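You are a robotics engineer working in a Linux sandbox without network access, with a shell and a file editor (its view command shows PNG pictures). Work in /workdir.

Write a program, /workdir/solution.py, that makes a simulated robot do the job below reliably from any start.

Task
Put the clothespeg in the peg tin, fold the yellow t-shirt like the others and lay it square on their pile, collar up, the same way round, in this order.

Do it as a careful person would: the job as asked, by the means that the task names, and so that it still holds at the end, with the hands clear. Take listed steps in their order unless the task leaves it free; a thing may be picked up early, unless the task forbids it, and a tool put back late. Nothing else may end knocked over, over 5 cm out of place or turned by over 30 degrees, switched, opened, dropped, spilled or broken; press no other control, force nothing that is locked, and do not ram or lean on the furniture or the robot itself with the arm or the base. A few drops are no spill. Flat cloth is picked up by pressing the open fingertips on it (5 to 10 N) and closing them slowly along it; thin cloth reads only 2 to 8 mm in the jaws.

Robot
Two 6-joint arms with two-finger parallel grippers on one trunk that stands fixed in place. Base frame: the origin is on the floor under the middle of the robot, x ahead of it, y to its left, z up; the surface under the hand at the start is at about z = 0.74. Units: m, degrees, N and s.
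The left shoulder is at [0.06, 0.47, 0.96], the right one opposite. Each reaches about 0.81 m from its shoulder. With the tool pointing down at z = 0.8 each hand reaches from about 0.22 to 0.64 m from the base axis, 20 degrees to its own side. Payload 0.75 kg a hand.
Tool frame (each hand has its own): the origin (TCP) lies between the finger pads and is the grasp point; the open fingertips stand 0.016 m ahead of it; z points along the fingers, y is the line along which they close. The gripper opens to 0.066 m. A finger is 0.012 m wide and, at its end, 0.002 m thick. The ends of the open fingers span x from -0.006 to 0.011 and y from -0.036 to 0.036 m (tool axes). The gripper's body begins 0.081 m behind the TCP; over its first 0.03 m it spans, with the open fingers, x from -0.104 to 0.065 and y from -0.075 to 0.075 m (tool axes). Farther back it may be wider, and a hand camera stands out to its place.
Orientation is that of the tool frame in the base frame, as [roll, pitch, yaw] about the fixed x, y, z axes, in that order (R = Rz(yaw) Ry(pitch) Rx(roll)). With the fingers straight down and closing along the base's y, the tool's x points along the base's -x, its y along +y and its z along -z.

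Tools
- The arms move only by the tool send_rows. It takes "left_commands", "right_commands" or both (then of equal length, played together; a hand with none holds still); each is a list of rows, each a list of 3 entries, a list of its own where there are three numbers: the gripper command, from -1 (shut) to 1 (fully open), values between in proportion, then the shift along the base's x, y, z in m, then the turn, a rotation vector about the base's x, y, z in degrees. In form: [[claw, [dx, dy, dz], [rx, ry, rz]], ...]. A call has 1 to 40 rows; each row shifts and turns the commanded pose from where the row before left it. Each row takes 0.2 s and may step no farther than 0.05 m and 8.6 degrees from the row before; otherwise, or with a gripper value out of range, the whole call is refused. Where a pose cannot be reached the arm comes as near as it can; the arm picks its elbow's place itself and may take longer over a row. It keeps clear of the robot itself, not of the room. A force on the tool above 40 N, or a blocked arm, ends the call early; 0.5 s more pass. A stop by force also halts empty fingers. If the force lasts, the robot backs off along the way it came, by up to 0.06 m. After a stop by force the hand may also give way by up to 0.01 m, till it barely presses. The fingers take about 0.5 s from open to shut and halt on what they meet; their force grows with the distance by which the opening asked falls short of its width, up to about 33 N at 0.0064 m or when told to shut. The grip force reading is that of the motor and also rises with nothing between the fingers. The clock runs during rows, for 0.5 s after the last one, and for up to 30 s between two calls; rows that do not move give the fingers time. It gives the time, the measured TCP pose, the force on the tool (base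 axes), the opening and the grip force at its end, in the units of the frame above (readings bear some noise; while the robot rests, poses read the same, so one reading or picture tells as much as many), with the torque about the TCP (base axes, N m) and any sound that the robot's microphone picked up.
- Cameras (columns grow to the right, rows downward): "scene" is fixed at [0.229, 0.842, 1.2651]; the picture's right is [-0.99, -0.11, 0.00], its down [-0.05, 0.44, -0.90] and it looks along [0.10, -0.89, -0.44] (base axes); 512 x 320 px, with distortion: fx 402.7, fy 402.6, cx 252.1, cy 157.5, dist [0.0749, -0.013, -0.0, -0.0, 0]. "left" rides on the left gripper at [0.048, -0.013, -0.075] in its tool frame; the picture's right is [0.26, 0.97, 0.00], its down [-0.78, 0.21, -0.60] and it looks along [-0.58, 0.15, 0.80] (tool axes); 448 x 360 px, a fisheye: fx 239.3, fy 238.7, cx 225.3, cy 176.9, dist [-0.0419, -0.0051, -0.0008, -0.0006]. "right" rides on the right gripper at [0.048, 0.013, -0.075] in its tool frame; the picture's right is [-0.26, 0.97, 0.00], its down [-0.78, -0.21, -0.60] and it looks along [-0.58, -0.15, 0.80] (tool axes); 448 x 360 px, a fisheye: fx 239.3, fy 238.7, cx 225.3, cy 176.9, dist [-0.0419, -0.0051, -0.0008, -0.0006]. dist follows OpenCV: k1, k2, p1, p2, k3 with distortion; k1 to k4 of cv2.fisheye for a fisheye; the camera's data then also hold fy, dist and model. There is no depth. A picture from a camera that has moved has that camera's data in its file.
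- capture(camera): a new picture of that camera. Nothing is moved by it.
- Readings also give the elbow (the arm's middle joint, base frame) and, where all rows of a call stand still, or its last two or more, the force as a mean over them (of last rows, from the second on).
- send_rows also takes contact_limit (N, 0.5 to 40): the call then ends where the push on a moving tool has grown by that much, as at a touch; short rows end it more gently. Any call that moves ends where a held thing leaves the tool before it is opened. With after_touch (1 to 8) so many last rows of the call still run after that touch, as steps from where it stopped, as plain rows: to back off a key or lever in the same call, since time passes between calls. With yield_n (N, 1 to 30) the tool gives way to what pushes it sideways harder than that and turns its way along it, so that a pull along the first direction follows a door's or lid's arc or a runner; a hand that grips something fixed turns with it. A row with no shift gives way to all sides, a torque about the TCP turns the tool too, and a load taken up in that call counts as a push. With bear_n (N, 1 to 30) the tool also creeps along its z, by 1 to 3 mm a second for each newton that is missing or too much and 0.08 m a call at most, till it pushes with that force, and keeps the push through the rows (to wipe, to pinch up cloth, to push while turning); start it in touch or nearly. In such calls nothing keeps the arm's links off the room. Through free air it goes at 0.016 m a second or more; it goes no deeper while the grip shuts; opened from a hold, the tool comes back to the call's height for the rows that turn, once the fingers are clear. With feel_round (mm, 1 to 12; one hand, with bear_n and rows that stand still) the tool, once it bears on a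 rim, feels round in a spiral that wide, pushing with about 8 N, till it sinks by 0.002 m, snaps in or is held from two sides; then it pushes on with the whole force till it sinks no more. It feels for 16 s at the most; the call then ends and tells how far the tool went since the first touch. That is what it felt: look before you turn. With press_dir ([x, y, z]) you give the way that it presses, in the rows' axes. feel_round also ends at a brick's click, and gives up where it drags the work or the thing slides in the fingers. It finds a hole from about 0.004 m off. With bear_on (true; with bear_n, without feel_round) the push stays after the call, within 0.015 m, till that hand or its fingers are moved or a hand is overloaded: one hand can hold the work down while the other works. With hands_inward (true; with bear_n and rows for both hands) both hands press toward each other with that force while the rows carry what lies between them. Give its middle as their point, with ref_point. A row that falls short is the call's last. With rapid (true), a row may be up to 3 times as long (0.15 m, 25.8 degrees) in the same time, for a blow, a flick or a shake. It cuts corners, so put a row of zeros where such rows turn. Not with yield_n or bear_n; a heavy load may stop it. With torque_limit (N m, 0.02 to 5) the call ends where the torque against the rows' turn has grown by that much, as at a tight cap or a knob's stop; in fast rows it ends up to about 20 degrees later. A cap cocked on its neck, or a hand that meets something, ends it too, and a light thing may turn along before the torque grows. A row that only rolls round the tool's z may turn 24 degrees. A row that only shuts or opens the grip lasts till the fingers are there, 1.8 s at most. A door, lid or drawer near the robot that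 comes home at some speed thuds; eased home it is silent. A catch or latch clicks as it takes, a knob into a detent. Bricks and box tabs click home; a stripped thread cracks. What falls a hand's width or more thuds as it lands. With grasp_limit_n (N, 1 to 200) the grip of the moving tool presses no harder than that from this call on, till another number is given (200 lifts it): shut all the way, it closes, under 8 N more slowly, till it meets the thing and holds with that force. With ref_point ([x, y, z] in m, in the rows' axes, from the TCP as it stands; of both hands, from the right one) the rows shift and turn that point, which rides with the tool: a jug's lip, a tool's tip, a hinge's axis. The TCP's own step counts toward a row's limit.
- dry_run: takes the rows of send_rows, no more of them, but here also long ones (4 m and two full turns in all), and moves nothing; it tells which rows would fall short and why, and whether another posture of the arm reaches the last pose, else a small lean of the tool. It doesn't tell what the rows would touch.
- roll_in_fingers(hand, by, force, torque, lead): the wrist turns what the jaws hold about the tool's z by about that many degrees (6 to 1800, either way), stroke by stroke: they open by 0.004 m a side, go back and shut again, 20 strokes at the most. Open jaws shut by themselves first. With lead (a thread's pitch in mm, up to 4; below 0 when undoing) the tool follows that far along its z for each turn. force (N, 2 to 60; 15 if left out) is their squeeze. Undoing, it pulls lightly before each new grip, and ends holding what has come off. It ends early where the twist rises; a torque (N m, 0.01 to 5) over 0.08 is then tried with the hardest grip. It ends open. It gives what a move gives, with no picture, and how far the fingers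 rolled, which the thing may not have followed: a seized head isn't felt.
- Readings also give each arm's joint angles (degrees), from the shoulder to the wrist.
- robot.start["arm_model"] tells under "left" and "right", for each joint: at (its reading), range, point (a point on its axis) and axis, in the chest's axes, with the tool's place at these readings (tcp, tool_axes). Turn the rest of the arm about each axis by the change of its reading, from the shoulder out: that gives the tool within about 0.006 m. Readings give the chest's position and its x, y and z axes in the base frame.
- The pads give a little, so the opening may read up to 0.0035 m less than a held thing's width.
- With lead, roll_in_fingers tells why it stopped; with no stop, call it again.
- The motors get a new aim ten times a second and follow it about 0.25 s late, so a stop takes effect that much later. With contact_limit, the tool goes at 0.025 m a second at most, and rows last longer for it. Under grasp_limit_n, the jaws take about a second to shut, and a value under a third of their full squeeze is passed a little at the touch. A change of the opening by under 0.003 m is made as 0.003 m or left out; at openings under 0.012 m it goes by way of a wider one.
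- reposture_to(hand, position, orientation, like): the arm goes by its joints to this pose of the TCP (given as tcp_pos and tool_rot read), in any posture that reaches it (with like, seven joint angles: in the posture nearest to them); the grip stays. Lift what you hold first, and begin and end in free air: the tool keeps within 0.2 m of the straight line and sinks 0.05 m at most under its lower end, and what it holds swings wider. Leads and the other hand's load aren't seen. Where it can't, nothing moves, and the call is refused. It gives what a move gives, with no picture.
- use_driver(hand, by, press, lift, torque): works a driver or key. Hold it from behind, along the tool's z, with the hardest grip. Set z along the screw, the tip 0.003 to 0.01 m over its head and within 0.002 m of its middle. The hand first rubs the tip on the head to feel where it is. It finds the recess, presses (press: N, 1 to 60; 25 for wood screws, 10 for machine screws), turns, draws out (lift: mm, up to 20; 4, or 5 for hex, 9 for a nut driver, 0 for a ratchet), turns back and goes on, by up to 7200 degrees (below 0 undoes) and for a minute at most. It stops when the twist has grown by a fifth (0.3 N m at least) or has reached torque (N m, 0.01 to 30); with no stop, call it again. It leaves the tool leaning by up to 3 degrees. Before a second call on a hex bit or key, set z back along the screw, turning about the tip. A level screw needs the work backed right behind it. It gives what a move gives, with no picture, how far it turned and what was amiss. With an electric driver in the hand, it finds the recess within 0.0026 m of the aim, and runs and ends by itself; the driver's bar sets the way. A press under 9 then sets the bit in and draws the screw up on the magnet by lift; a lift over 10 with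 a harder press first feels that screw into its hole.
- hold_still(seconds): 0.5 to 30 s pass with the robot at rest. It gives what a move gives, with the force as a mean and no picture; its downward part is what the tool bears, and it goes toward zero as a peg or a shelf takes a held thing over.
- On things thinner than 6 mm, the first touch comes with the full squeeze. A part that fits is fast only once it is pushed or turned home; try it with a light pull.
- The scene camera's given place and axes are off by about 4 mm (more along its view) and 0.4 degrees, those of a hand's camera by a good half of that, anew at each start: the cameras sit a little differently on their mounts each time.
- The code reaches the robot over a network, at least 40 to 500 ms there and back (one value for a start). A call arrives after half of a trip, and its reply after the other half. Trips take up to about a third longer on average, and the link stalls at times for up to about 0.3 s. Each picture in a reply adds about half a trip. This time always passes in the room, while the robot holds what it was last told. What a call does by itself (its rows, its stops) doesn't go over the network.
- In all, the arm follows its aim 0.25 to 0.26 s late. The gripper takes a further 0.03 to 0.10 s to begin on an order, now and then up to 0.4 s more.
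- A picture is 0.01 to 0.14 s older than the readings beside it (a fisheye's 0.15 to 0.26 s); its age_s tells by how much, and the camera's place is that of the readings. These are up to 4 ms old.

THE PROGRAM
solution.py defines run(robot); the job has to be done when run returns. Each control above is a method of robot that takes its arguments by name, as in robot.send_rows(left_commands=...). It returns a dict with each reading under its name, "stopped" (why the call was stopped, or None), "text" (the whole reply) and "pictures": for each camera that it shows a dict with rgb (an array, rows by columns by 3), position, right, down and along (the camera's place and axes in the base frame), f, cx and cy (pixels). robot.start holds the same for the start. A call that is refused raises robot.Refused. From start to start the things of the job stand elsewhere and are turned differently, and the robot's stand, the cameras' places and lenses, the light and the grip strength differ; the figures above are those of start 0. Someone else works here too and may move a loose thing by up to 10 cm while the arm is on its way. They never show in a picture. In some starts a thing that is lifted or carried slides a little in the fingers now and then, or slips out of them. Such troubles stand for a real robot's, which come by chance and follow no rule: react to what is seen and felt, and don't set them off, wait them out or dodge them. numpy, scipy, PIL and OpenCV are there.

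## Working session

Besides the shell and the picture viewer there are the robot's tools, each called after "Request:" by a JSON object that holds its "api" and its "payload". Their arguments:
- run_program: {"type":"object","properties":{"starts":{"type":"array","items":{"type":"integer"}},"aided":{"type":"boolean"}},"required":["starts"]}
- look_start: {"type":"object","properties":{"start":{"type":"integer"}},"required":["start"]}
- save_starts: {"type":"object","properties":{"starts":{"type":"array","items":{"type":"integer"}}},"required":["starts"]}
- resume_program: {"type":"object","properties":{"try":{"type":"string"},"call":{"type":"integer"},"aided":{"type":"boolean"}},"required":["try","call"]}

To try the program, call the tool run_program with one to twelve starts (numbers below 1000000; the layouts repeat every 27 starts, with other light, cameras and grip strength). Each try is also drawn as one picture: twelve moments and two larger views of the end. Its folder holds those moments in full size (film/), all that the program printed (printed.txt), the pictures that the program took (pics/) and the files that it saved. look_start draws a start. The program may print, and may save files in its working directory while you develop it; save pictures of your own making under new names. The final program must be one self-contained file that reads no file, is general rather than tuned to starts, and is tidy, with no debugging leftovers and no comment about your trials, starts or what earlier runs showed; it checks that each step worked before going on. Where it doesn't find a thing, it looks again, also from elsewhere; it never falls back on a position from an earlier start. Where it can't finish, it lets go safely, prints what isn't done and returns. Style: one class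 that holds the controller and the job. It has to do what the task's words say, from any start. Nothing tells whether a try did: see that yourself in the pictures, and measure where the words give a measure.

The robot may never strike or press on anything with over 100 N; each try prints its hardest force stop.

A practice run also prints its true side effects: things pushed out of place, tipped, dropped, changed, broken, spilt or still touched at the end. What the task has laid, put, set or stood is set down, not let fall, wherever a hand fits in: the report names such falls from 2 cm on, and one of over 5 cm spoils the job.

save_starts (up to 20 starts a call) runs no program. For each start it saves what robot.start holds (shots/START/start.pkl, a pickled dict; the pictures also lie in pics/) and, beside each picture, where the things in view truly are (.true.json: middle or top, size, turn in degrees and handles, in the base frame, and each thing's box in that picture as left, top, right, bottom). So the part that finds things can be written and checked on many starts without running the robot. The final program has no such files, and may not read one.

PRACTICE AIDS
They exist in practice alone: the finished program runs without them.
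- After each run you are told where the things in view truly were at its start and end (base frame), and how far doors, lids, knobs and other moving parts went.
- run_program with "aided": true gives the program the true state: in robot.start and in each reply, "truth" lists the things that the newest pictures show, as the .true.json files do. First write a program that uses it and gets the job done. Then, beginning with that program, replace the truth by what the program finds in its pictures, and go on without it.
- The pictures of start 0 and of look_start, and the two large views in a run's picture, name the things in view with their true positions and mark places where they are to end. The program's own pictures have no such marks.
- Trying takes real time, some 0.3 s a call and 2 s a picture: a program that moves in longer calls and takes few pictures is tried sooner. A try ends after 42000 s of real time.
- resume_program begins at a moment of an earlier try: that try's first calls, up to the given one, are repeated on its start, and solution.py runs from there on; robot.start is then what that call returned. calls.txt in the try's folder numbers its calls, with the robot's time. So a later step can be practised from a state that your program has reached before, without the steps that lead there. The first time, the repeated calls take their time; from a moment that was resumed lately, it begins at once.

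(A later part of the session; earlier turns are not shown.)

```bash
cd /workdir/dev; sed -n 1,400p part3.py
```

```text
# ---------------------------------------------------------------- the job

class Folder:
    """Drives both arms through the job. A step that goes wrong raises RuntimeError and is made good by its caller."""

    def __init__(self, robot):
        self.robot, self.state = robot, robot.start
        self.error = {"left": np.zeros(12), "right": np.zeros(12), "scene": np.zeros(6)}
        self.mount, self.command, self.aim, self.yaw = {}, {}, {}, {}
        self.things, self.homes, self.table, self.edge = {}, {}, None, None
        self.turns, self.openings, self.layings, self.loaded = None, 0, 0, False
        for hand in SIDE:
            p, R = forward(hand, self.joints(hand))
            pic = picture(robot.start["pictures"][hand])
            self.mount[hand] = (R.T @ (pic.position - p), R.T @ pic.R)
            self.aim[hand] = SimpleNamespace(grip=OPEN)
            self.resync(hand)

    @staticmethod
    def expect(condition, trouble):
        if not condition:
            raise RuntimeError(trouble)

    # ------------------------------------------------------------ moving

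    def joints(self, hand):
        return np.radians(np.delete(self.state[hand + "_joint angles"], 2))

    def pose(self, hand):
        """Where the tool truly is."""
        return forward(hand, self.joints(hand) + self.error[hand][:6])

    def tip(self, hand):
        p, R = self.pose(hand)
        return p + R[:, 2] * FINGERTIP

    def width(self, hand):
        return self.state[hand + "_gripper_width"]

    def holds(self, hand):
        return self.aim[hand].grip == SHUT and self.width(hand) > 0.0008

    def resync(self, hand, sag=0):
        """Take the measured pose for the commanded one, but for what the soft arm rests below it."""
        p, R = forward(hand, self.joints(hand))
        self.command[hand] = (p + [0, 0, sag], R)
        self.aim[hand].p, self.aim[hand].R = self.pose(hand)

    def leg_rows(self, hands, leg):
        """Rows for one straight leg, spaced evenly within the limits of a row."""
        shares, step, paths, grips = np.linspace(0, 1, 13), leg.get("step", 0.047), {}, {}
        for hand in hands:
            aim, goal = self.aim[hand], leg.get(hand, {})
            p, R, grip = np.asarray(goal.get("p", aim.p), float), goal.get("R", aim.R), goal.get("grip", aim.grip)
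            roll = [inverse(hand, *within_reach(hand, *pose))[5] for pose in ((aim.p, aim.R), (p, R))]
            spin = -SIDE[hand] * (roll[1] - roll[0]) if abs(roll[1] - roll[0]) > 1.5 else 0
            turn = Rotation.from_matrix(R @ about(2, -spin) @ aim.R.T).as_rotvec()
            paths[hand] = (aim.p, p - aim.p, aim.R, turn, spin)
            grips[hand] = (aim.grip if leg.get("gently") else grip, grip)
            aim.p, aim.R, aim.grip = p, R, grip

        def commanded(hand, share):
            p, shift, R, turn, spin = paths[hand]
            R = Rotation.from_rotvec(turn * share).as_matrix() @ R @ about(2, spin * share)
            return forward(hand, inverse(hand, *within_reach(hand, p + shift * share, R)) - self.error[hand][:6])

        def steps(hand, shares):
            poses = [self.command[hand]] + [commanded(hand, share) for share in shares[1:]]
            turns = Rotation.from_matrix([b[1] @ a[1].T for a, b in zip(poses, poses[1:])]).as_rotvec(degrees=True)
            return np.diff([p for p, _ in poses], axis=0), turns, poses[-1]

        loads = [np.maximum(length(shifts) / step, length(turns) / 8.2)
                 for shifts, turns, _ in (steps(hand, shares) for hand in hands)]
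        effort = np.r_[0, np.cumsum(np.max(loads, 0) + 1e-6)]
        count = max(leg.get("rows", 1), int(np.ceil(effort[-1] - 0.01)))
        moves = {hand: steps(hand, np.interp(np.linspace(0, effort[-1], count + 1), effort, shares)) for hand in hands}
        rows = {hand: [] for hand in hands}
        for i in range(count):
            parts = 1 + int(max(max(length(shifts[i]) / (step + 0.0029), length(turns[i]) / 8.55)
                                for shifts, turns, _ in moves.values()))
            for hand, (shifts, turns, self.command[hand]) in moves.items():
                grip = np.interp(i + 1, [0, count], grips[hand])
                rows[hand] += [[float(grip), (shifts[i] / parts).tolist(), (turns[i] / parts).tolist()]] * parts
        return rows

    def move(self, *legs):
        """Play legs of the form {hand: {p, R, grip}, step, rows, gently}."""
        hands = [hand for hand in SIDE if any(hand in leg for leg in legs)]
        parts = [self.leg_rows(hands, leg) for leg in legs]
        rows = {hand: [row for part in parts for row in part[hand]] for hand in hands}
        replies, shortfall = "", 0
        for first in range(0, len(rows[hands[0]]), 40):
            self.state = self.robot.send_rows(**{hand + "_commands": rows[hand][first:first + 40] for hand in hands})
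            replies += self.state["text"]
            if self.state["stopped"]:
                break
        for hand in hands:
            if self.state["stopped"] or hand + " hand out of reach" in replies:
                shortfall = max(shortfall, length(self.aim[hand].p - self.pose(hand)[0]))
                self.resync(hand, 0.007)
        self.expect(not self.state["stopped"], self.state["stopped"])
        self.expect(shortfall < 0.035, "a pose is out of reach")

    def raised(self, hands, by, **more):
        return {hand: dict(p=self.aim[hand].p + [0, 0, by], **more) for hand in hands}

    @staticmethod
    def parked(*hands):
        return {hand: dict(p=[0.34, 0.42 * SIDE[hand], 1.04], R=tool(-25 * SIDE[hand]), grip=OPEN) for hand in hands}

    def let_go(self, hands, opening=0.035):
        self.move({hand: dict(grip=jaws(opening)) for hand in hands}, self.raised(hands, 0.08))

    def unwind(self):
        """Bring back a wrist that has swung over into its other posture."""
        for hand in SIDE:
            q = np.degrees(self.joints(hand))
            if q[4] < 0 or abs(q[3]) > 130:
                p, R = self.tip(hand) * [0, 1, 0] / 2 + [0.38, 0.2 * SIDE[hand], 1.05], tool(-25 * SIDE[hand])
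                self.state = self.robot.reposture_to(
                    hand=hand, position=p.tolist(), orientation=Rotation.from_matrix(R).as_euler("xyz", True).tolist(),
                    like=np.insert(np.degrees(inverse(hand, p, R)), 2, 0).tolist())
                self.resync(hand)

    def stance(self, tips, yaws, give=(20, 25, 5), **more):
        return stance(tips, yaws, self.things.values(), give, **more)

    def pinch(self, spots, yaws, opening, tries=2):
        """Press the open fingertips on the cloth, close them along it and lift it a little."""
        plan = self.stance({hand: at(spot, TABLE) for hand, spot in spots.items()}, yaws)
        self.expect(plan.fault < 0.006, "the cloth is out of reach")
        self.yaw.update({hand: yaws[hand] + twist for hand, twist in zip(spots, plan.turns[::3])})
        self.turns, empty = None, list(spots)

        def above(height, **more):
            return {hand: dict(plan.poses[hand], p=goal + [0, 0, height], **more) for hand, goal in goals.items()}

        for deeper in 0.003 * np.arange(tries):
            goals = {hand: plan.poses[hand]["p"] for hand in empty}
            self.move(above(0.11, grip=jaws(opening)), above(0.045))
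            for hand, goal in goals.items():
                miss = np.clip(self.pose(hand)[0] - goal - [0, 0, 0.045], -0.015, 0.015)
                press = 0.004 + deeper + 0.018 * hinge(radius(hand, goal) - 0.42)
                goals[hand] = goal - miss - at(0.003 * toward(heading(hand, goal)), press)
            self.move(above(0.008), above(0.003), dict(above(0, grip=SHUT), rows=3, gently=True))
            self.move(above(0.045))
            empty = [hand for hand in spots if not self.holds(hand)]
            if not empty:
                return
        raise RuntimeError("a pinch came up empty")

    def carry(self, *way, turn=0, step=0.047):
        """Take what both hands hold through pairs of fingertip places, turning the hands on the way."""
        legs = []
        for tips in way:
            self.yaw = {hand: self.yaw[hand] + turn / len(way) for hand in SIDE}
            yaws = {hand: heading(hand, tips[hand]) + np.clip(self.yaw[hand] - heading(hand, tips[hand]), -150, 150)
                    for hand in SIDE}
            plan = self.stance({hand: tips[hand] for hand in SIDE}, yaws, (25, 25, 20), seed=self.turns)
            legs.append(dict(plan.poses, step=step))
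            self.turns = plan.turns
        self.move(*legs)
        self.expect(all(map(self.holds, SIDE)), "the shirt slipped")

    def lower(self, *way):
        """Carry down a way, and make up on its last leg for the hands' sag."""
        self.carry(*way[:-1], step=0.035)
        sag = {hand: np.clip(way[-2][hand] - self.tip(hand), -0.015, 0.015) * [0, 0, 1] for hand in SIDE}
        self.carry({hand: way[-1][hand] + sag[hand] for hand in SIDE})

    def hoist(self, goal):
        """Lift what both hands hold and swing it round to a pair of places, never wider than it was picked up."""
        start = {hand: self.tip(hand) + [0, 0, 0.07] for hand in SIDE}
        (first, first_line), (last, last_line) = (((t["left"] + t["right"]) / 2, t["left"] - t["right"])
                                                  for t in (start, goal))
        turn, way = wrap(bearing(last_line) - bearing(first_line)), [start]
        for share in np.linspace(0, 1, 2 + int(abs(turn) / 25))[1:]:
            span = length(first_line[:2]) + share * (length(last_line[:2]) - length(first_line[:2]))
            line = at(span * toward(bearing(first_line) + share * turn), share * last_line[2])
            way.append({hand: first + share * (last - first) + SIDE[hand] * line / 2 for hand in SIDE})
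        self.carry(*way, turn=turn)

    def tauten(self, tips, most):
        """Draw the hands apart from these places till the cloth holds them back; give the span to keep."""
        middle, line = (tips["left"] + tips["right"]) / 2, tips["left"] - tips["right"]
        span = length(line)
        while True:
            reached = length(self.tip("left") - self.tip("right"))
            if span - reached > 0.016 or span > most:
                return reached + 0.013
            span += 0.022
            self.carry({hand: middle + SIDE[hand] * unit(line) * span / 2 for hand in SIDE})

    # ------------------------------------------------------------ seeing

    def place_camera(self, pic, error=None):
        """Set a picture's true viewpoint from its read one and the camera's errors."""
        e = self.error[pic.name] if error is None else error
        slip = Rotation.from_rotvec(e[-3:]).as_matrix()
        if pic.name == "scene":
            pic.position, pic.R = pic.read[0] + e[:3], pic.read[1] @ slip
        else:
            p, R = forward(pic.name, pic.read + e[:6])
            offset, axes = self.mount[pic.name]
            pic.position, pic.R = p + R @ (offset + e[6:9]), R @ axes @ slip
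        return pic

    def adopt(self, name, data):
        pic = picture(data)
        pic.name, pic.read = name, (pic.position, pic.R)
        if name != "scene":
            offset, axes = self.mount[name]
            R = pic.R @ axes.T
            pic.read = inverse(name, pic.position - R @ offset, R)
        return self.place_camera(pic)

    def shoot(self, name):
        return self.adopt(name, self.robot.capture(camera=name)["pictures"][name])

    def tour(self, stops, middle=0):
        """Pictures by both hands from mirrored stops (place, yaw, lean), and one of the scene."""
        pics = []
        for (x, y, z), yaw, lean in stops:
            self.move({hand: dict(p=[x, middle + y * k, z], R=tool(yaw * k, lean), grip=OPEN) for hand, k in SIDE.items()})
            pics += [self.shoot(hand) for hand in SIDE]
        return pics + [self.shoot("scene")]

    def look_round(self, shift=0):
        return self.tour([((0.36, 0.2 + shift, 1.08), -20, -15), ((0.46, 0.3 + shift, 1.02), -110, 10),
                          ((0.5, 0.36 + shift, 1.1), 10, 10), ((0.42, 0.18 + shift, 1.0), 50, -20),
                          ((0.33, 0.25 + shift, 1.12), -45, 10)])

    def look_down(self):
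        return self.tour([((0.37, 0.17, 1.105), -25, 0), ((0.5, 0.19, 1.08), -30, 10)], MIDDLE - 0.03)

    def look_at(self, hand, xy):
        pics = []
        for swing, back in ((-15, 0.05), (15, 0.11)):
            yaw, back = heading(hand, xy) + swing, max(back, radius(hand, xy) + back - 0.56)
            self.move({hand: dict(p=at(xy[:2] - toward(yaw) * back, 1.06), R=tool(yaw), grip=OPEN)})
            pics.append(self.shoot(hand))
        return pics

    def calibrate(self, pics):
        """Find the joints' and cameras' errors that make all pictures agree on the table's mottling."""
        arm = np.r_[np.radians([1.5, 0.7, 0.7, 4, 1.5, 3]), [0.0025] * 3, np.radians([0.2] * 3)]
        spread = np.r_[arm, arm, [0.005] * 3, np.radians([0.4] * 3)]
        parts = {"left": slice(0, 12), "right": slice(12, 24), "scene": slice(24, 30)}
        scaled = np.zeros(30)

        def gaps(x):
            for pic in pics:
                self.place_camera(pic, (x * spread)[parts[pic.name]])
            origins = np.array([pic.position for pic in pics])[owners]
            lines = np.einsum("nkij,nkj->nki", np.array([pic.R for pic in pics])[owners], sights)
            points = origins + lines * (TABLE - origins[..., 2:]) / lines[..., 2:]
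            return (points[:, 0] - points[:, 1])[:, :2]

        for search, tolerances in ((24, (0.03, 0.01, 0.004)), (8, (0.004,)), (4, (0.003,))):
            grains, owners, sights = [table_grain(pic) for pic in pics], [], []
            for i, j in combinations(range(len(pics)), 2):
                for pair in match_grain(grains[j], grains[i], search):
                    owners.append((j, i))
                    sights.append([(at(xy, TABLE) - pics[k].position) @ pics[k].R for xy, k in zip(pair, (j, i))])
            if len(owners) < 30:
                return False
            owners, sights = np.array(owners), np.array(sights)
            for tolerance in np.repeat(tolerances, 2):
                weight = 1 / np.hypot(tolerance, length(gaps(scaled)))[:, None] / np.sqrt(1 + len(owners) / 200)
                scaled = least_squares(lambda x: np.r_[(gaps(x) * weight).ravel(), x], scaled, max_nfev=4).x
            agreeing = np.median(length(gaps(scaled))) < 0.008
        if agreeing:
            self.error = {name: (scaled * spread)[part] for name, part in parts.items()}
            for hand, aim in self.aim.items():
                aim.p, aim.R = forward(hand, inverse(hand, *self.command[hand]) + self.error[hand][:6])
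        return agreeing

    def shirt_in(self, pics, z=TABLE + 0.006):
        """The shirt's silhouette, with the apple printed on it."""
        yellow, red = (survey(pics, colour, z) * (self.table > -0.07) * (MAP_X < 0.84) for colour in ("yellow", "red"))
        return largest(yellow + red * hull_of(largest(yellow > 0.5)) > 0.5)

    def tray_in(self, pics, middle, angles):
        """The tray's frame, from all sides but its left one, which may overhang the table."""
        filled = (survey(pics, "pale", RIM - 0.003) > 0.5) & (self.table > 0.005)
        rim = dense(TRAY)
        frame, share = fit_outline(hull_of(largest(filled, middle)), rim[rim[:, 1] < 0.08], middle, angles)
        return frame if share > 0.5 and length(frame[:2] - middle) < 0.14 else None

    def tin_in(self, pics):
        return find_thing(hull_of(largest((survey(pics, "red", RIM) > 0.5) & (MAP_X < 0.83) & (MAP_Y < 0))), TIN)

    def pile_in(self, pics, angles=range(0, 360, 45)):
        cloth = np.maximum(survey(pics, "green", PILE_TOP - 0.005), survey(pics, "yellow", PILE_TOP + 0.015) * self.loaded)
        return find_thing((cloth > 0.5) & (self.table > -0.04), FOLDED, angles)

    def peg_in(self, pics):
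        """The peg's place and yaw and the level that it lies on: the table, the pile or the tin."""
        tin, pile, beyond, finds = self.things["tin"], self.things["pile"], self.table < 0.008, []
        on_table = (self.table > 0.02) & (MAP_X < 0.82) & (MAP_Y < 0.5) & (distance_to(tin, at(MAP, TABLE)) > 0.01)
        on_pile = distance_to(pile, at(MAP, TABLE)) == 0
        in_tin = (abs(local(MAP, tin.frame)) < tin.half - 0.012).all(-1)
        for colour, level, likely in (("table", TABLE, 1.35 * on_table), ("green", PILE_TOP, on_pile),
                                     ("red", TABLE + 0.012, in_tin)):
            ground = sum(survey(pics, name, level + 0.01) for name in {colour, "table"})
            score, peg = find_peg(survey(pics, "pale", level + 0.01) * ~beyond, np.maximum(ground, beyond), likely)
            finds.append((score, np.r_[peg, level]))
        score, peg = max(finds, key=lambda find: find[0])
        return peg if score > 0.5 else None

    def take_stock(self):
        """Calibrate the arms, and find the table, the tin, the pile and the tray."""
        pics = [self.adopt(name, data) for name, data in self.robot.start["pictures"].items()]
        for shift in (0, 0.05, -0.02):
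            pics = [self.place_camera(pic) for pic in pics[-11:] + self.look_round(shift)]
            if not self.calibrate(pics):
                continue
            self.table = depth_in(hull_of(largest(survey(pics, "table", TABLE) > 0.6)))
            self.edge, heap = MAP_X[(self.table > 0) & (abs(MAP_Y) < 0.2)].min(initial=1), self.shirt_in(pics, RIM)
            found = {"tin": (self.tin_in(pics), TIN, RIM + 0.005), "pile": (self.pile_in(pics), FOLDED, PILE_TOP),
                     "tray": (self.tray_in(pics, MAP[heap].mean(0), range(-60, 90, 30)) if heap.any() else None, TRAY, RIM)}
            if all(frame is not None for frame, _, _ in found.values()):
                self.things = {name: block(*thing) for name, thing in found.items()}
                return pics
        raise RuntimeError("the tin, the pile and the tray with the shirt were not all found")

    # ------------------------------------------------------------ the peg

    def grasp_peg(self, hand, peg, lean):
        """Hover over the peg, follow it if it has moved, and take it by its middle."""
        for _ in range(4):
            yaw = easy_yaw(hand, peg, peg[2])
            p, R = within_reach(hand, at(peg, peg[3] + 0.018), tool(yaw, lean))
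            hover = p - R[:, 2] * 0.13 - at(toward(yaw), 0) * 0.03
            self.move({hand: dict(p=hover, R=R, grip=OPEN), **self.parked(OTHER[hand])})
            seen = self.peg_in([self.shoot(hand)])
            self.expect(seen is not None and radius(hand, seen) < 0.72, "the peg is no longer where it was")
            shift, turn, peg = length(seen[:2] - peg[:2]), abs(wrap(seen[2] - peg[2], 180)), seen
            if shift < 0.015 and turn < 15:
                break
        p = at(peg, peg[3] + 0.018)
        self.move({hand: dict(p=p + [0, 0, 0.04], grip=jaws(0.04))})
        self.move({hand: dict(p=p - np.clip(self.pose(hand)[0] - p, -0.012, 0.012) * [1, 1, 0]), "step": 0.025},
                  {hand: dict(grip=SHUT), "rows": 2})
        self.expect(0.008 < self.width(hand) < 0.024, "the grasp missed the peg")

    def deliver_peg(self, hand, p, R):
        """Carry the peg to a place and set it down."""
        clear = max(0.845, self.aim[hand].p[2] + 0.04)
        self.move({hand: dict(p=at(self.aim[hand].p, clear))}, {hand: dict(p=at(p, clear + 0.02), R=R)},
                  {hand: dict(p=p + [0, 0, 0.065])})
        self.expect(self.width(hand) > 0.008, "the peg slipped")
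        self.move({hand: dict(p=p - np.clip(self.pose(hand)[0] - p, -0.015, 0.015) * [1, 1, 0]), "step": 0.025})
        self.expect(self.width(hand) > 0.008, "the peg slipped")
        self.let_go([hand], 0.03)

    def stow_peg(self, pics):
        """The right hand serves the tin; the left one first brings over a peg that lies too far off for it."""
        tin = self.things["tin"]
        for attempt in range(10):
            try:
                close = self.look_at("right", tin.frame)
                frame, peg = self.tin_in(close), self.peg_in(pics + close)
                tin.frame = tin.frame if frame is None else frame
                self.expect(peg is not None, "the peg is not in sight")
                ends = local(placed([[0.055, 0], [-0.055, 0]], peg[:3]), tin.frame)
                if (abs(ends) < tin.half - 0.002).all():
                    return
                if radius("right", peg) > 0.61 and radius("left", peg) < radius("right", peg):
                    self.grasp_peg("left", peg, 0)
                    self.deliver_peg("left", np.array([max(0.38, self.edge + 0.09), -0.03, TABLE + 0.019]), tool(-20))
                    pics = self.look_down()
                else:
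                    p = at(tin.frame, TABLE + 0.024)
                    R = within_reach("right", p, tool(easy_yaw("right", p, tin.frame[2])))[1]
                    self.grasp_peg("right", peg, np.clip(np.degrees(np.arcsin(-R[2, 0])), -25, 25))
                    self.deliver_peg("right", p + at(R[:2, 2] * 0.006, 0.006 * abs(R[2, 1])), R)
                    pics = []
            except RuntimeError as trouble:
                print("Peg:", trouble)
                self.let_go(SIDE, 0.04)
                pics = self.look_round(0.02 * (attempt % 3))
        raise RuntimeError("the peg could not be brought into the tin")

    # ------------------------------------------------------------ the tray and the pile

    def shift_tray(self, goal):
        """Slide the tray by its right rim."""
        tray = self.things["tray"]
        for _ in range(5):
            self.move(self.parked("right"))
            frame = self.tray_in(self.look_at("left", tray.frame), tray.frame[:2], tray.frame[2] + np.array([-15, 15]))
            tray.frame = tray.frame if frame is None else frame
            if length(tray.frame[:2] - goal[:2]) < 0.02 and abs(wrap(tray.frame[2] - goal[2])) < 10:
                return
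            rim = min((tray.half - 0.003) * [[1, 0], [-1, 0], [0, 1], [0, -1]], key=lambda p: placed(p, tray.frame)[1])
            start, end = placed(rim, tray.frame), placed(rim, goal)
            yaw = easy_yaw("left", start, tray.frame[2] + bearing(rim) + 90)
```

```bash
cd /workdir/dev; sed -n 400,770p part3.py
```

```text
            yaw = easy_yaw("left", start, tray.frame[2] + bearing(rim) + 90)
            try:
                self.move({"left": dict(p=at(start, 0.88), R=tool(yaw), grip=jaws(0.04))})
                self.move({"left": dict(p=at(start, RIM - 0.006))}, {"left": dict(grip=SHUT), "rows": 2})
                self.expect(self.holds("left"), "the grasp missed the rim")
                self.move({"left": dict(p=at(end, RIM - 0.003), R=tool(yaw + wrap(goal[2] - tray.frame[2])))})
            except RuntimeError as trouble:
                print("Tray:", trouble)
            if self.holds("left"):
                tray.frame = np.r_[self.tip("left")[:2] - (end - goal[:2]), goal[2]]
            self.let_go(["left"], 0.04)
        raise RuntimeError("the tray could not be moved")

    def find_pile(self, near):
        pile, pics = self.things["pile"], []
        for shift in ([0, 0], [0.03, -0.06], [-0.03, 0.06]):
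            pics += self.look_at("right", near[:2] + shift)
            frame = self.pile_in(pics, near[2] + np.array([-20, 0, 20]))
            if frame is not None:
                pile.frame = frame
                return pics
        raise RuntimeError("the pile is not in sight")

    def push(self, hand, path):
        """Push along (x, y, way) with both fingertips just over the table, leaning to touch only the bottom shirt."""
        flip = easy_yaw(hand, path.mean(0), path[:, 2].mean()) - path[:, 2].mean()
        lean, trim = (LOADED_LEAN if self.loaded else PUSH_LEAN) * np.cos(np.radians(flip)), np.zeros(3)

        def spot(step, height=SKIM, back=0):
            return at(step[:2] - back * toward(step[2]), TABLE + height)

        def pose(step, *offsets):
            tips, yaws = {hand: spot(step, *offsets) + trim}, {hand: step[2] + flip}
            return stance(tips, yaws, [self.things["tin"]], (3, 20, 4), lean).poses

        for back in RUN_UP + np.array([0, 0.025, 0.05]):
            trim[:] = 0
            self.move({hand: dict(pose(path[0], 0.12, back + 0.01)[hand], grip=OPEN), **self.parked(OTHER[hand])},
                      pose(path[0], 0.06, back + 0.01), pose(path[0], 0.02, back))
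            trim[:] = np.clip(spot(path[0], 0.02, back) - self.tip(hand), -0.014, 0.014)
            if self.tip(hand)[2] < TABLE + 0.037:
                self.move(pose(path[0], SKIM, back))
            if self.tip(hand)[2] < TABLE + 0.015:
                break
        self.expect(self.tip(hand)[2] < TABLE + 0.015, "the fingers do not get down beside the pile")
        trim[2] += 0.005
        for step in [path[0], *path[:0:-4][::-1]]:
            self.move(dict(pose(step), step=0.025))
            miss = spot(step) - self.tip(hand)
            rubbing = hinge(length(miss[:2]) - 0.008) * (miss[2] > 0.002)
            trim[:2] = np.clip(trim[:2] + 0.5 * miss[:2], -0.014, 0.014)
            trim[2] += 0.7 * miss[2] + min(0.5 * rubbing, 0.006)
        self.move(dict(pose(path[-1]), rows=2), pose(path[-1], 0.025, 0.03), pose(path[-1], 0.13, 0.05))
        if hand == "left":
            self.move(self.parked(hand))

    def move_pile(self, error, shirt=None):
        """Push the pile, looking after each push, till error(frame) is under 1."""
        pile, guide = self.things["pile"], None
        for pushes in range(30):
            if error(pile.frame) < np.interp(pushes, [2, 6], [1, 1.35]):
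                return
            taken = np.any([distance_to(self.things[name], at(MAP, TABLE)) == 0 for name in ("tin", "tray")], 0)
            guide = guide or push_guide(error, depth_in(~taken if shirt is None else ~(taken | shirt)), self.table)
            push = best_push(pile.frame, guide)
            if push.toil > 35:
                break
            try:
                self.push(push.hand, push.path)
            except RuntimeError as trouble:
                print("Pile:", trouble)
                self.move(self.raised([push.hand], 0.1), self.parked(push.hand))
            self.find_pile(push.frame)
        self.expect(error(pile.frame) < 1.7, "the pile could not be pushed into place")

    def return_pile(self, shirt=None):
        home = self.homes["pile"]
        self.move_pile(lambda f: np.hypot(length(f[..., :2] - home[:2]) / 0.023, wrap(f[..., 2] - home[2]) / 14), shirt)

    # ------------------------------------------------------------ opening the shirt out

    def lift_heap(self, hand, pics):
        """Take hold of the shirt by its top, where it lies on the tray or on the pile."""
        spot = MAP[self.shirt_in(pics, RIM + 0.02)].mean(0)
        floor = PILE_TOP if distance_to(self.things["pile"], at(spot, TABLE)) < 0.01 else TABLE + 0.004
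        self.move({hand: dict(p=at(spot, 0.92), R=tool(heading(hand, spot)), grip=OPEN), **self.parked(OTHER[hand])})
        for z in np.linspace(0.825, floor + 0.012, 4):
            self.move({hand: dict(p=at(spot, z), grip=OPEN)}, {hand: dict(grip=SHUT), "rows": 2})
            if self.width(hand) > 0.002:
                return
            self.move({hand: dict(grip=OPEN), "rows": 2})
        raise RuntimeError("the shirt could not be taken hold of")

    def take_end(self, mask):
        """Pinch the shirt where it stands out farthest, by turns across and along its longest span."""
        middle, corners = MAP[mask].mean(0), convex(border(mask))
        first, last = max(combinations(corners, 2), key=lambda ends: length(ends[1] - ends[0]))
        self.openings += 1
        across = abs(local(corners, [*first, bearing(last - first)])[:, 1])
        for corner in corners[np.argsort(-across if self.openings % 2 else -length(corners - middle))]:
            spot = corner + 0.018 * unit(middle - corner)
            hand = "right" if radius("right", spot) < 0.66 else min(SIDE, key=lambda hand: radius(hand, spot))
            yaw = easy_yaw(hand, spot, bearing(middle - corner))
            if self.can_pinch(hand, spot) and self.stance({hand: at(spot, TABLE)}, {hand: yaw}).fault < 0.003:
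                self.move(self.parked(OTHER[hand]))
                self.pinch({hand: spot}, {hand: yaw}, 0.055)
                return hand
        raise RuntimeError("no end of the shirt can be reached")

    def can_pinch(self, hand, spot):
        return (radius(hand, spot) < 0.715 and lookup(self.table, spot[None])[0] > 0.015
                and all(distance_to(box, at(spot, TABLE)) > 0.03 for box in self.things.values()))

    def trail(self, hand, drop, lift=0.12):
        """Let the shirt hang from one hand, then lay most of it down with its lowest end toward the other hand."""
        k, other = SIDE[hand], OTHER[hand]
        x, y, R = max(0.41, self.edge + 0.11), 0.06 - 0.06 * k, tool(-70 * k)
        self.move({**self.raised([hand], lift), other: dict(grip=OPEN)},
                  {hand: dict(p=[x, y + 0.02 * k, TABLE + drop + 0.06], R=R), **self.parked(other)})
        self.expect(self.holds(hand), "the shirt slipped")
        self.move({hand: dict(p=[x, y, TABLE + drop])}, {hand: dict(p=[x + 0.05, y + (drop - 0.16) * k, TABLE + 0.16])})
        self.expect(self.holds(hand), "the shirt slipped")
        self.yaw[hand] = -70 * k

    def open_out(self, hand, by_end):
        """Pass the shirt on by its lowest end till the hands hold it far apart, then lay it down stretched."""
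        for passes in range(4):
            self.trail(hand, *((0.47,) if by_end else (0.39, 0.36)))
            other, held = OTHER[hand], self.tip(hand)
            mask = self.shirt_in(self.look_at(other, np.array([held[0] - 0.03, 0.07])))
            cloth = MAP[mask & ((held[1] - MAP_Y) * SIDE[hand] > 0.05)]
            self.expect(len(cloth) > 100, "the shirt's end is not in sight")
            end = cloth[np.argmax(length(cloth - held[:2]))]
            inward = unit(cloth[length(cloth - end) < 0.05].mean(0) - end)
            spot = end + 0.018 * inward
            self.pinch({other: spot}, {other: easy_yaw(other, spot, bearing(inward))}, 0.055)
            span = length(spot - held[:2]) + 0.55 * (held[2] - TABLE)
            if by_end and (span > 0.39 or passes > 1):
                break
            hand, by_end = other, True

        def line(x, z, y=MIDDLE):
            return {hand: np.array([x, y + SIDE[hand] * span / 2, z]) for hand in SIDE}

        def crowding(place):
            ends = np.array(list(line(place[0], TABLE, place[1]).values()))
            room = min(distance_to(box, ends).min() for box in self.things.values())
            return length(place - np.array([0.605, 0.02])) + 4 * hinge(0.05 - room) + 4 * hinge(self.edge + 0.28 - place[0])

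        span -= 0.005
        self.hoist(line(0.42, 1.08))
        span = self.tauten(line(0.42, 1.08), 0.52)
        x, y = min(product(np.arange(-0.06, 0.07, 0.02) + 0.605, np.arange(0.02, 0.13, 0.02)), key=crowding)
        self.carry(line(x - 0.285, 1.03, y + 0.01), line(x, TABLE + 0.03, y))
        self.let_go(SIDE, 0.045)

    def shoulder_hold(self, shoulders, line):
        """The handiest way to take both shoulders and then turn the hands' line to a bearing, if there is one."""
        choices = []
        for order in (1, -1):
            spots = dict(zip(SIDE, shoulders.spots[::order]))
            present = bearing(spots["left"] - spots["right"])
            turn = wrap(line - present)
            if abs(wrap(present - 90)) > 115 or not all(self.can_pinch(hand, spots[hand]) for hand in SIDE):
                continue
            yaws = {hand: easy_yaw(hand, spots[hand], present + 0.6 * turn) - 0.6 * turn for hand in SIDE}
            plan = self.stance({hand: at(spots[hand], TABLE) for hand in SIDE}, yaws)
            if plan.fault < 0.003:
                choices.append(SimpleNamespace(cost=plan.effort + abs(turn) / 60, spots=spots, yaws=yaws, order=order,
                                               span=length(spots["left"] - spots["right"]) + 0.005))
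        return min(choices, key=lambda hold: hold.cost, default=None)

    def lay_flat(self, hold):
        """Let the shirt hang by its shoulders and lay it down, collar first; on a narrow table the hem turns under."""
        def pair(x, y, height):
            return {hand: np.array([x, y + SIDE[hand] * hold.span / 2, TABLE + height]) for hand in SIDE}

        slack = hinge(self.edge - 0.295)
        self.pinch(hold.spots, hold.yaws, 0.036)
        self.hoist(pair(0.52, 0.06, 0.44))
        self.carry(pair(0.705 - slack, 0.01, 0.41), pair(0.705, 0.01, 0.41 - slack))
        self.carry(pair(0.66, 0.02, 0.335 - slack), pair(0.5 + slack / 2, 0.04, 0.16 - slack / 2),
                   pair(0.345 + slack, 0.05, 0.022))
        self.let_go(SIDE, 0.03)

    # ------------------------------------------------------------ folding

    def halve(self, hold, angle):
        """Let the shirt hang by its shoulders and lay it down, out and back, with the collar half on the hem half."""
        def pair(along, height):
            middle = [max(0.45, self.edge + 0.15), MIDDLE - 0.012] + (along - 0.088) * toward(angle)
            return {hand: at(middle + [SIDE[hand] * hold.span / 2, 0], TABLE + height) for hand in SIDE}

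        self.pinch(hold.spots, hold.yaws, 0.036)
        self.hoist(pair(0.17, 0.43))
        self.carry(pair(0.215, 0.402))
        self.lower(pair(0.135, 0.352), pair(0.01, 0.238), pair(-0.009, 0.22))
        self.carry(pair(0.1, 0.145), pair(0.197, 0.024), step=0.035)
        self.let_go(SIDE, 0.03)

    def read_halved(self, angle):
        pics = self.look_down()
        mask = self.shirt_in(pics, TABLE + 0.01)
        apple = mask & (survey(pics, "red", TABLE + 0.012) > 0.5)
        self.expect(area(apple) > 0.7 * APPLE_AREA, "the halved shirt does not show its front")
        frame, fold = fit_halved(mask, MAP[apple].mean(0), angle)
        self.expect(abs(SHIRT_LENGTH - fold - 0.218) < 0.025, "the half fold is out of true")
        return SimpleNamespace(frame=frame, fold=fold, mask=mask, top="left" if angle > 0 else "right")

    def fetch_pile(self, halved):
        """Bring the pile beside the halved shirt and roughly in line with it, where both hands reach across it."""
        lead = 0.07 if halved.top == "left" else -0.085

        def awkward(frames):
            reach = np.maximum(*(radius("left", placed([lead, side], frames)) for side in (0.09, -0.09)))
            askew = abs(wrap(frames[..., 2] - halved.frame[2] - 20))
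            return hinge(reach - 0.675) / 0.028 + hinge(askew - 20) / 7 + hinge(0.4 - frames[..., 0]) / 0.02

        self.move_pile(awkward, halved.mask)

    def take_halved(self, angle):
        """Pinch all layers of the halved shirt on its near fold line; give where, along the shirt from its middle."""
        for inset in (0.058, 0.072, 0.086):
            halved = self.read_halved(angle)
            along = {hand: SHIRT_LENGTH - inset if hand == halved.top else halved.fold + 0.025 for hand in SIDE}
            spots = {hand: placed([along[hand], SIDE[halved.top] * SIDE_FOLD], halved.frame) for hand in SIDE}
            yaws = dict.fromkeys(SIDE, wrap(halved.frame[2] + 90, 180) - 90)
            if self.attempt(self.pinch, spots, yaws, 0.06, 1) and self.width(halved.top) > 0.0034:
                self.hoist({hand: at(spots[hand] + [0.04, 0.003 * SIDE[hand]], PILE_TOP + 0.35) for hand in SIDE})
                return {hand: along[hand] - (halved.fold + SHIRT_LENGTH) / 2 for hand in SIDE}
            self.let_go(SIDE, 0.06)
        raise RuntimeError("the halved shirt's layers could not all be pinched")

    def drape(self, along, far):
        """Lay the hanging halved shirt on the pile, out and back, so that both of its sides turn under."""
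        def line(ahead, height):
            return {hand: at(placed([along[hand] - 0.005 * far * SIDE[hand], far * ahead], self.things["pile"].frame),
                             PILE_TOP + height) for hand in SIDE}

        self.hoist(line(-0.07, 0.355))
        self.lower(line(-0.06, 0.315), line(0.07, 0.186), line(0.09, 0.164))
        self.carry(line(0.005, 0.112), line(-0.063, 0.026), step=0.035)
        self.let_go(SIDE, 0.03)

    def flaws(self, pics):
        """What keeps the shirt from lying neatly on the pile."""
        pile, mask = self.things["pile"].frame, self.shirt_in(pics, PILE_TOP + 0.015)
        apple = mask & (survey(pics, "red", PILE_TOP + 0.028) > 0.5)
        if area(apple) < 0.7 * APPLE_AREA:
            return ["its front does not show"]
        cloth = local(MAP[mask], pile)
        edges = np.percentile(cloth, [0.3, 99.7], 0) + [[-CELL / 2], [CELL / 2]]
        size, pile_size = edges[1] - edges[0], np.array([0.223, 0.185])
        faults = {"its edges are off the pile's": abs(edges - np.outer([-0.5, 0.5], pile_size)).max() > 0.02,
                  "its size is off": abs(size - pile_size).max() > 0.022,
                  "it is not square": area(mask) < 0.83 * size.prod(),
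                  "its collar is off the middle": abs(local(MAP[apple].mean(0), pile)[1] - edges[:, 1].mean()) > 0.02}
        return [name for name, fault in faults.items() if fault]

    def advance(self):
        """Look at the shirt and take it one step on; tell whether it then lies neatly on the pile."""
        pics = self.look_down()
        mask = self.shirt_in(pics)
        if area(mask) < 0.01:
            pics = self.look_round()
            mask = self.shirt_in(pics)
        self.expect(area(mask) > 0.01, "the shirt is not in sight")
        middle = at(MAP[self.shirt_in(pics, RIM)].mean(0), TABLE)
        if any(distance_to(self.things[name], middle) < 0.02 for name in ("tray", "pile")):
            self.loaded = False
            hand = "left" if radius("left", middle) < max(0.69, radius("right", middle)) else "right"
            self.lift_heap(hand, self.look_at(hand, middle))
            if length(self.things["pile"].frame[:2] - self.homes["pile"][:2]) > 0.04:
                self.lay_aside(hand)
            else:
                self.open_out(hand, False)
            return False
        self.return_pile(mask)
        lie, apple = read_lie(mask), mask & (survey(pics, "red", TABLE + 0.006) > 0.5)
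        shoulders = lie.overlap > 0.75 and find_shoulders(lie, apple)
        ready = shoulders and self.layings > 0 and lies_open(mask, shoulders.frame)
        hold = shoulders and self.layings < (4 if ready else 2) and self.shoulder_hold(shoulders, 0 if ready else 90)
        self.layings = self.layings + 1 if hold else 0
        if hold and ready:
            angle = hold.order * (-90 if area(apple) > 0.5 * APPLE_AREA else 90)
            self.halve(hold, angle)
            self.layings = 0
            return self.finish(angle)
        if hold:
            self.lay_flat(hold)
        else:
            self.open_out(self.take_end(mask), True)
        return False

    def finish(self, angle):
        """Take the halved shirt onto the pile, and the pile back to its place."""
        self.fetch_pile(self.read_halved(angle))
        self.drape(self.take_halved(angle), -np.sign(angle))
        self.loaded = True
        self.move(self.parked("left"))
        self.verify()
        self.return_pile()
        self.verify()
        return True

    def verify(self):
        flaws = self.flaws(self.find_pile(self.things["pile"].frame))
        self.expect(not flaws, "the shirt is not neat: " + ", ".join(flaws))

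    def lay_aside(self, hand):
        """Lower the shirt from one hand onto the free middle of the table."""
        x, k = max(0.44, self.edge + 0.14), SIDE[hand]
        self.move({**self.raised([hand], 0.2), OTHER[hand]: dict(grip=OPEN)},
                  {hand: dict(p=[x, 0.12 - 0.03 * k, TABLE + 0.44], R=tool(-70 * k)), **self.parked(OTHER[hand])},
                  {hand: dict(p=[x, 0.13 + 0.05 * k, TABLE + 0.06])})
        self.let_go([hand], 0.055)

    def set_down(self):
        """After a mishap, put the shirt back on the table and empty the hands."""
        holders = [hand for hand in SIDE if self.holds(hand) and self.tip(hand)[2] > TABLE + 0.06]
        if holders:
            self.lay_aside(holders[0])
        self.let_go(SIDE, 0.055)
        self.unwind()

    def fold_shirt(self):
        for _ in range(30):
            try:
                if self.advance():
                    return
            except RuntimeError as trouble:
                print("Shirt:", trouble)
                self.attempt(self.set_down)
        raise RuntimeError("the shirt is not folded neatly on the pile")

    # ------------------------------------------------------------ the whole job

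    def attempt(self, step, *arguments):
        try:
            step(*arguments)
            return True
        except (RuntimeError, self.robot.Refused) as trouble:
            print("Trouble:", trouble)
            return False

    def make_room(self):
        """Note where the pile and the tray stand, and slide the tray to the table's left end."""
        self.find_pile(self.things["pile"].frame)
        self.homes = {name: self.things[name].frame.copy() for name in ("pile", "tray")}
        x, _, angle = self.homes["tray"]
        end = MAP_Y[(self.table > 0) & (abs(MAP_X - x) < 0.05)].max()
        self.shift_tray(np.array([x, end - 0.095, 90 * np.round(angle / 90)]))

    def do_job(self):
        steps = {"the peg is not in the tin": lambda: self.stow_peg(self.take_stock()),
                 "the tray was not moved aside": self.make_room,
                 "the shirt is not folded neatly on the pile": self.fold_shirt}
        undone = list(steps)
        while undone and self.attempt(steps[undone[0]]):
            undone.pop(0)
        if self.homes and not self.attempt(self.return_pile):
            undone.append("the pile is not back in its place")
        if self.homes and not self.attempt(self.shift_tray, self.homes["tray"]):
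            undone.append("the tray is not back in its place")
        self.attempt(self.move, self.raised(SIDE, 0.03, grip=OPEN), self.parked(*SIDE))
        print("Not done: " + "; ".join(undone) if undone else "Done.")


def run(robot):
    Folder(robot).do_job()
```

```bash
cd /workdir/dev; cat dev.py; cat v3.py; cat steps.py; cat fake.py
```

```text
"""Development wrapper: logs, keeps pictures and checkpoints."""
import sys, time, pickle, os, shutil, traceback, functools
sys.path.insert(0,'/workdir/dev')
import job
from job import *
class Enough(BaseException): pass
LIMIT=dict(real=12000,advance=14,trouble=6)
class Link:
    def __init__(s,robot):
        s.r=robot; s.start=robot.start; s.Refused=robot.Refused; s.n=0; s.truth={}; s.f=open('log.txt','w'); s.note(robot.start); s.tags=['']; s.job=None; s.last=robot.start; s.t0=time.time(); s.shown={}; s.count={}
    @property
    def tag(s): return '.'.join(s.tags[-2:]).strip('.')
    def note(s,r):
        for t in r.get('truth',[]) or []: s.truth[t['name']]=t
    def say(s,*a): print(*a,file=s.f,flush=True)
    def send_rows(s,**kw):
        if time.time()-s.t0>LIMIT['real']: raise SystemError('time limit')
        t=time.time(); L=s.last=s.r.send_rows(**kw); s.n+=1; s.note(L); hands=[h for h in SIDE if h+'_commands' in kw]
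        line='#%d %s [%.1f s, %d rows, real %.0f/%.0f] %s'%(s.n,s.tag,L['clock'],len(kw[hands[0]+'_commands']),time.time()-t,time.time()-s.t0,L['stopped'] or '')
        for h in hands:
            J=s.job; p,R=forward(h,np.radians(np.delete(L[h+'_joint angles'],2))+J.error[h][:6])
            line+=' | %s %s e%s lean %.0f F%s w%.1f'%(h[0],J.aim[h].p.round(3).tolist(),((p-J.aim[h].p)*1000).round().astype(int).tolist(),np.degrees(np.arccos(-R[2,2])),np.round(L[h+'_contact_force']).astype(int).tolist(),L[h+'_gripper_width']*1000)
        extra=[l for l in L['text'].split('\n') if not l.startswith(('clock','left_','right_','chest','left joints','right joints'))]
        s.say(line.replace(', ',','),*extra); return L
    def reposture_to(s,**kw):
        s.n+=1; s.say('#%d reposture'%s.n,kw['hand']); s.last=s.r.reposture_to(**kw); return s.last
    def capture(s,camera):
        r=s.r.capture(camera=camera); s.n+=1; s.note(r)
        pickle.dump(dict(cam=camera,tag=s.tag,pic=r['pictures'][camera],error=s.job.error,mount=s.job.mount,state={k:v for k,v in s.last.items() if k not in('pictures','text','arm_model')},truth=dict(s.truth)),open('cap%03d_%s_%s.pkl'%(s.n,camera,s.tag),'wb'))
        return r
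    def __getattr__(s,k): return getattr(s.r,k)
def short(x):
    if isinstance(x,np.ndarray): return str(np.round(x,3).tolist()) if x.size<=12 else 'arr%s'%(x.shape,)
    if isinstance(x,(float,np.floating)): return '%.3f'%x
    if isinstance(x,SimpleNamespace): return 'pic' if hasattr(x,'rgb') else '<'+' '.join('%s=%s'%(k,short(v)) for k,v in vars(x).items())+'>'
    if isinstance(x,dict): return '{'+' '.join('%s:%s'%(k,short(v)) for k,v in x.items())+'}'
    if isinstance(x,(list,tuple)): return 'pics%d'%len(x) if x and hasattr(x[0],'rgb') else '['+' '.join(map(short,x))+']'
    return 'fn' if callable(x) else str(x)
STEPS='take_stock stow_peg grasp_peg deliver_peg make_room shift_tray find_pile push return_pile lift_heap take_end trail open_out lay_flat halve read_halved fetch_pile take_halved lay_aside drape advance finish set_down pinch hoist tauten verify'.split()
NOTED='calibrate tray_in tin_in pile_in peg_in shoulder_hold flaws'.split()
SAVED='make_room advance finish fetch_pile take_halved drape return_pile'.split()
PEEK={'hoist','tauten'}
class Dev(Folder):
    def __init__(s,robot,saved=None):
        L=Link(robot); L.job=s; shutil.copy('/workdir/dev/job.py','job.py')
        if saved:
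            S=pickle.load(open(saved,'rb')); s.__dict__.update(S['job']); L.truth.update(S['truth']); L.n=S['n']; s.robot=L; L.last=s.state; s.args=S['args']
        else: Folder.__init__(s,L)
    def save(s,name,args):
        L=s.robot; d={k:v for k,v in s.__dict__.items() if k not in('robot','args')}; d['state']={k:v for k,v in s.state.items() if k not in('pictures','arm_model')}
        pickle.dump(dict(job=d,truth=dict(L.truth),n=L.n,args=args),open('%03d_%s.sav'%(L.n,name),'wb'))
    def truths(s):
        L=s.robot
        for n,t in L.truth.items():
            if n.split()[-1] in('pot','spool') or L.shown.get(n)==str(t.get('centre'))+str(t.get('yaw')) and 'folded' not in n: continue
            L.shown[n]=str(t.get('centre'))+str(t.get('yaw'))
            L.say('      true',n,*[str(t[k]).replace(' ','') for k in ('centre','yaw','own_corners','neck','top_z','lies_open') if k in t])
def traced(name,step):
    f=getattr(Folder,name)
    @functools.wraps(f)
    def g(s,*a,**k):
        L=s.robot
        if step:
            if name in SAVED: s.save(name,a)
            if name in('advance','set_down'):
                L.count[name]=L.count.get(name,0)+1
                if L.count.get('advance',0)>LIMIT['advance'] or L.count.get('set_down',0)>LIMIT['trouble']: raise SystemError('step limit')
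            L.say(' '*len(L.tags)+'>',name,short(list(a)) if a else ''); L.tags.append(name)
        t=time.process_time()
        try:
            r=f(s,*a,**k)
            if r is not None or not step: L.say(' '*len(L.tags)+'=',name,short(r),'(cpu %.1f)'%(time.process_time()-t))
            if name in PEEK and getattr(s,'peek',False): s.shoot('scene')
            if name in('take_stock','find_pile','shift_tray','stow_peg','read_halved','flaws'): s.truths()
            if name=='calibrate': L.say('   errors',*[np.degrees(s.error[h][:6]).round(1) for h in SIDE])
            return r
        except RuntimeError as e:
            L.say(' '*len(L.tags)+'!',name,e); raise
        finally:
            if step: L.tags.pop()
    return g
for n in STEPS+NOTED:
    if hasattr(Folder,n): setattr(Dev,n,traced(n,n in STEPS))
def watch(L):
    for name in ('read_lie','best_push','lies_open','find_shoulders'):
        def g(*a,f=getattr(job,name),name=name,**k):
            t=time.process_time(); r=f(*a,**k)
            L.say('     ',name,[(r.hand,short(r.path[0]),short(r.path[-1])),round(r.toil,1)] if name=='best_push' else short(r),'(cpu %.1f)'%(time.process_time()-t)); return r
        setattr(job,name,g)
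def dev(robot,saved=None,cls=Dev,peek=False):
    s=cls(robot,saved); s.peek=peek; watch(s.robot); return s

def pat(J):
    if not J.loaded: return
    L=J.robot; L.tags.append('pat'); f=J.things['pile'].frame; yaw=easy_yaw('right',f,f[2])
    for side in (1,-1):
        p=placed([-0.08,0.055*side],f)
        J.move({'right':dict(p=at(p,0.9),R=tool(yaw),grip=jaws(0.035))},{'right':dict(p=at(p,PILE_TOP+0.024)),'step':0.03},{'right':{},'rows':2})
        J.move({'right':dict(p=at(p,0.9))})
    J.verify()
import sys,glob,pickle,time; sys.path.insert(0,'/workdir/dev')
from job import *
def load(run,lo,hi=None):
    out=[]
    for f in sorted(glob.glob(f'/workdir/runs/{run}/cap*.pkl')):
        n=int(f.split('/cap')[1][:3])
        if (n in lo) if hi is None else lo<=n<=hi:
            c=pickle.load(open(f,'rb')); J=Folder.__new__(Folder); J.error=c['error']; J.mount=c['mount']; p=J.adopt(c['cam'],c['pic']); p.n=n; p.truth=c['truth']; p.tag=c['tag']; out.append(p)
    return out
def job_at(run,n=None):
    fs=sorted(glob.glob(f'/workdir/runs/{run}/*.sav')); f=[f for f in fs if n is None or int(f.split('/')[-1][:3])<=n] or fs[:1]
    S=pickle.load(open(f[-1],'rb')); J=Folder.__new__(Folder); J.__dict__.update(S['job']); J.args=S['args']; return J
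class View:
    """top view: x up, y left"""
    def __init__(s,pics,z=TABLE+0.005,xr=(0.2,0.8),yr=(-0.3,0.5),res=0.0016,frame=(0,0,0)):
        s.x1,s.y1,s.res=xr[1],yr[1],res; X,Y=np.meshgrid(np.arange(xr[1],xr[0],-res),np.arange(yr[1],yr[0],-res),indexing='ij'); s.G=np.stack([X,Y],-1); P=at(placed(s.G,frame),z); acc=0; W=1e-12
        for p in pics:
            p.colours=p.colours or colours(p); uv=project(p,P).astype(np.float32); r=lambda im: cv2.remap(np.asarray(im,np.float32),uv[...,0],uv[...,1],cv2.INTER_LINEAR)
            v=P-p.position; d=length(v); w=((r(p.colours['clear'])>0.99)+1e-4)*(r(np.ones(p.rgb.shape[:2]))>0.99)*(v@p.R[:,2]>0.3*d)*(v[...,2]**6/d**8)**2
            acc=acc+w[...,None]*r(p.rgb); W=W+w
        s.im=np.ascontiguousarray(np.clip(acc/W[...,None]*1.15,0,255).astype(np.uint8)[...,::-1])
    def px(s,p): return int(round((s.y1-p[1])/s.res)),int(round((s.x1-p[0])/s.res))
    def poly(s,P,c=(0,0,255),closed=True): cv2.polylines(s.im,[np.array([s.px(p) for p in P],np.int32)],closed,c,1,cv2.LINE_AA); return s
    def dot(s,p,c=(255,0,0),r=3): cv2.circle(s.im,s.px(p),r,c,-1); return s
    def mask(s,m,c=(255,255,255)):
        M=lookup(m.astype(np.float32),s.G)>0.5; s.im[M&~ndimage.binary_erosion(M)]=c; return s
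    def text(s,t,y=16): cv2.putText(s.im,t,(4,y),0,0.5,(255,255,255),1,cv2.LINE_AA); return s
def sheet(ims,cols=3,name='m'):
    ims=[getattr(i,'im',i) for i in ims]; h=max(i.shape[0] for i in ims); w=max(i.shape[1] for i in ims)
    ims=[np.pad(i,((0,h-i.shape[0]+2),(0,w-i.shape[1]+2),(0,0))) for i in ims]; ims+=[0*ims[0]]*(-len(ims)%cols)
    cv2.imwrite(f'/workdir/dev/out/{name}.png',np.vstack([np.hstack(ims[i:i+cols]) for i in range(0,len(ims),cols)]))
def raw(p):
    im=np.ascontiguousarray(p.rgb[...,::-1]); cv2.putText(im,'%d %s'%(p.n,p.tag[-22:]),(4,16),0,0.5,(255,255,255),1,cv2.LINE_AA); return im
import sys,re
for run in sys.argv[1:]:
    print('==',run); last=''
    for l in open(f'/workdir/runs/{run}/log.txt'):
        m=re.match(r'#(\d+) .*?\[([\d.]+) s',l)
        if m: last='#%s t=%.0f'%(m[1],float(m[2]))
        s=l.strip()
        if re.match(r'> (advance)',s): print(); print(last,end=' ')
        elif re.match(r'> (lift_heap|take_end|open_out|lay_flat|halve|fetch_pile|drape|lay_aside|take_halved|make_room|grasp_peg|verify)',s): print(s.split()[1]+(s.split()[-1][:-1] if s.startswith('> halve') else ''),end=' ')
        elif s.startswith('> push'): print('p',end='')
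        elif s.startswith('> trail'): print('t',end=' ')
        elif s.startswith('read_lie'): print('ov'+re.search(r'overlap=([\d.]+)',s)[1][:4],end=' ')
        elif s.startswith('find_shoulders None'): print('noSh',end=' ')
        elif s.startswith('lies_open'): print('open='+s.split()[1][0],end=' ')
        elif s.startswith('= shoulder_hold None'): print('noHold',end=' ')
        elif s.startswith('!'):
            if s.split(' ',2)[2]!=globals().get('e') or last!=globals().get('el'): print('[%s %s %s]'%(last.split()[0],s.split()[1],s.split(' ',2)[2][:42]),end=' ')
            e=s.split(' ',2)[2]; el=last
    print('\nend',last)
"""A kinematic stand-in: follows rows exactly; checks row limits and notes joint extremes."""
import sys,pickle,json; sys.path.insert(0,'/workdir/dev')
from job import *
class Refused(Exception): pass
class Fake:
    Refused=Refused
    def __init__(s,k=0):
        s.start=pickle.load(open(f'/workdir/shots/{k}/start.pkl','rb')); s.state=dict(s.start)
        s.q={h:np.radians(np.delete(s.start[h+'_joint angles'],2)) for h in SIDE}; s.pose={h:forward(h,s.q[h]) for h in SIDE}; s.rows=0; s.notes=[]; s.things=[]
    def balls(s,h):
        p,R=s.pose[h]; return np.r_[np.c_[HAND_BALLS[:,:3]@R.T+p,HAND_BALLS[:,3]],np.c_[np.linspace(p-R[:,2]*HAND,elbow(h,s.q[h]),8),np.full(8,0.033)]]
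    def send_rows(s,**kw):
        n=len(next(iter(kw.values()))); assert n<=40; s.rows+=n+2.5
        for i in range(n):
            for h in SIDE:
                if h+'_commands' not in kw: continue
                g,d,r=kw[h+'_commands'][i]; assert length(np.array(d))<=0.05 and length(np.array(r))<=8.6 and abs(g)<=1,(g,d,r)
                p,R=s.pose[h]; s.pose[h]=p,R=p+d,Rotation.from_rotvec(r,degrees=True).as_matrix()@R
                q=inverse(h,p,R); jump=np.degrees(abs(q-s.q[h])).max(); s.q[h]=q; q=np.degrees(q)
                if strain(h,p,R)>0.004: s.notes.append('%s strain %.3f'%(h,strain(h,p,R)))
                if jump>35: s.notes.append('%s jump %.0f'%(h,jump))
                if q[4]<12: s.notes.append('%s q5 %.0f'%(h,q[4]))
                if abs(q[5])>175: s.notes.append('%s q6 %.0f'%(h,q[5]))
                if abs(q[3])>120: s.notes.append('%s q4 %.0f'%(h,q[3]))
                s.state[h+'_joint angles']=np.insert(q,2,0).tolist(); s.state[h+'_gripper_width']=max(0.004,(g+1)*0.033)
            a,b=s.balls('left'),s.balls('right'); gap=np.min(length(a[:,None,:3]-b[:,:3])-a[:,None,3]-b[:,3])
            if gap<0.005: s.notes.append('gap %.3f'%gap)
            for h,B in zip(SIDE,(a,b)):
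                for box in (STAND,*s.things):
                    d=min(distance_to(box,B[2:])-B[2:,3])
                    if d<0.003: s.notes.append('%s box%.2f %.3f'%(h,box.top,d))
                if min(B[2:,2]-B[2:,3])<TABLE+0.003: s.notes.append('%s table'%h)
        s.state.update(stopped=None,text=''); return dict(s.state)
    def capture(s,camera): return dict(pictures={camera:s.start['pictures'][camera]})
```

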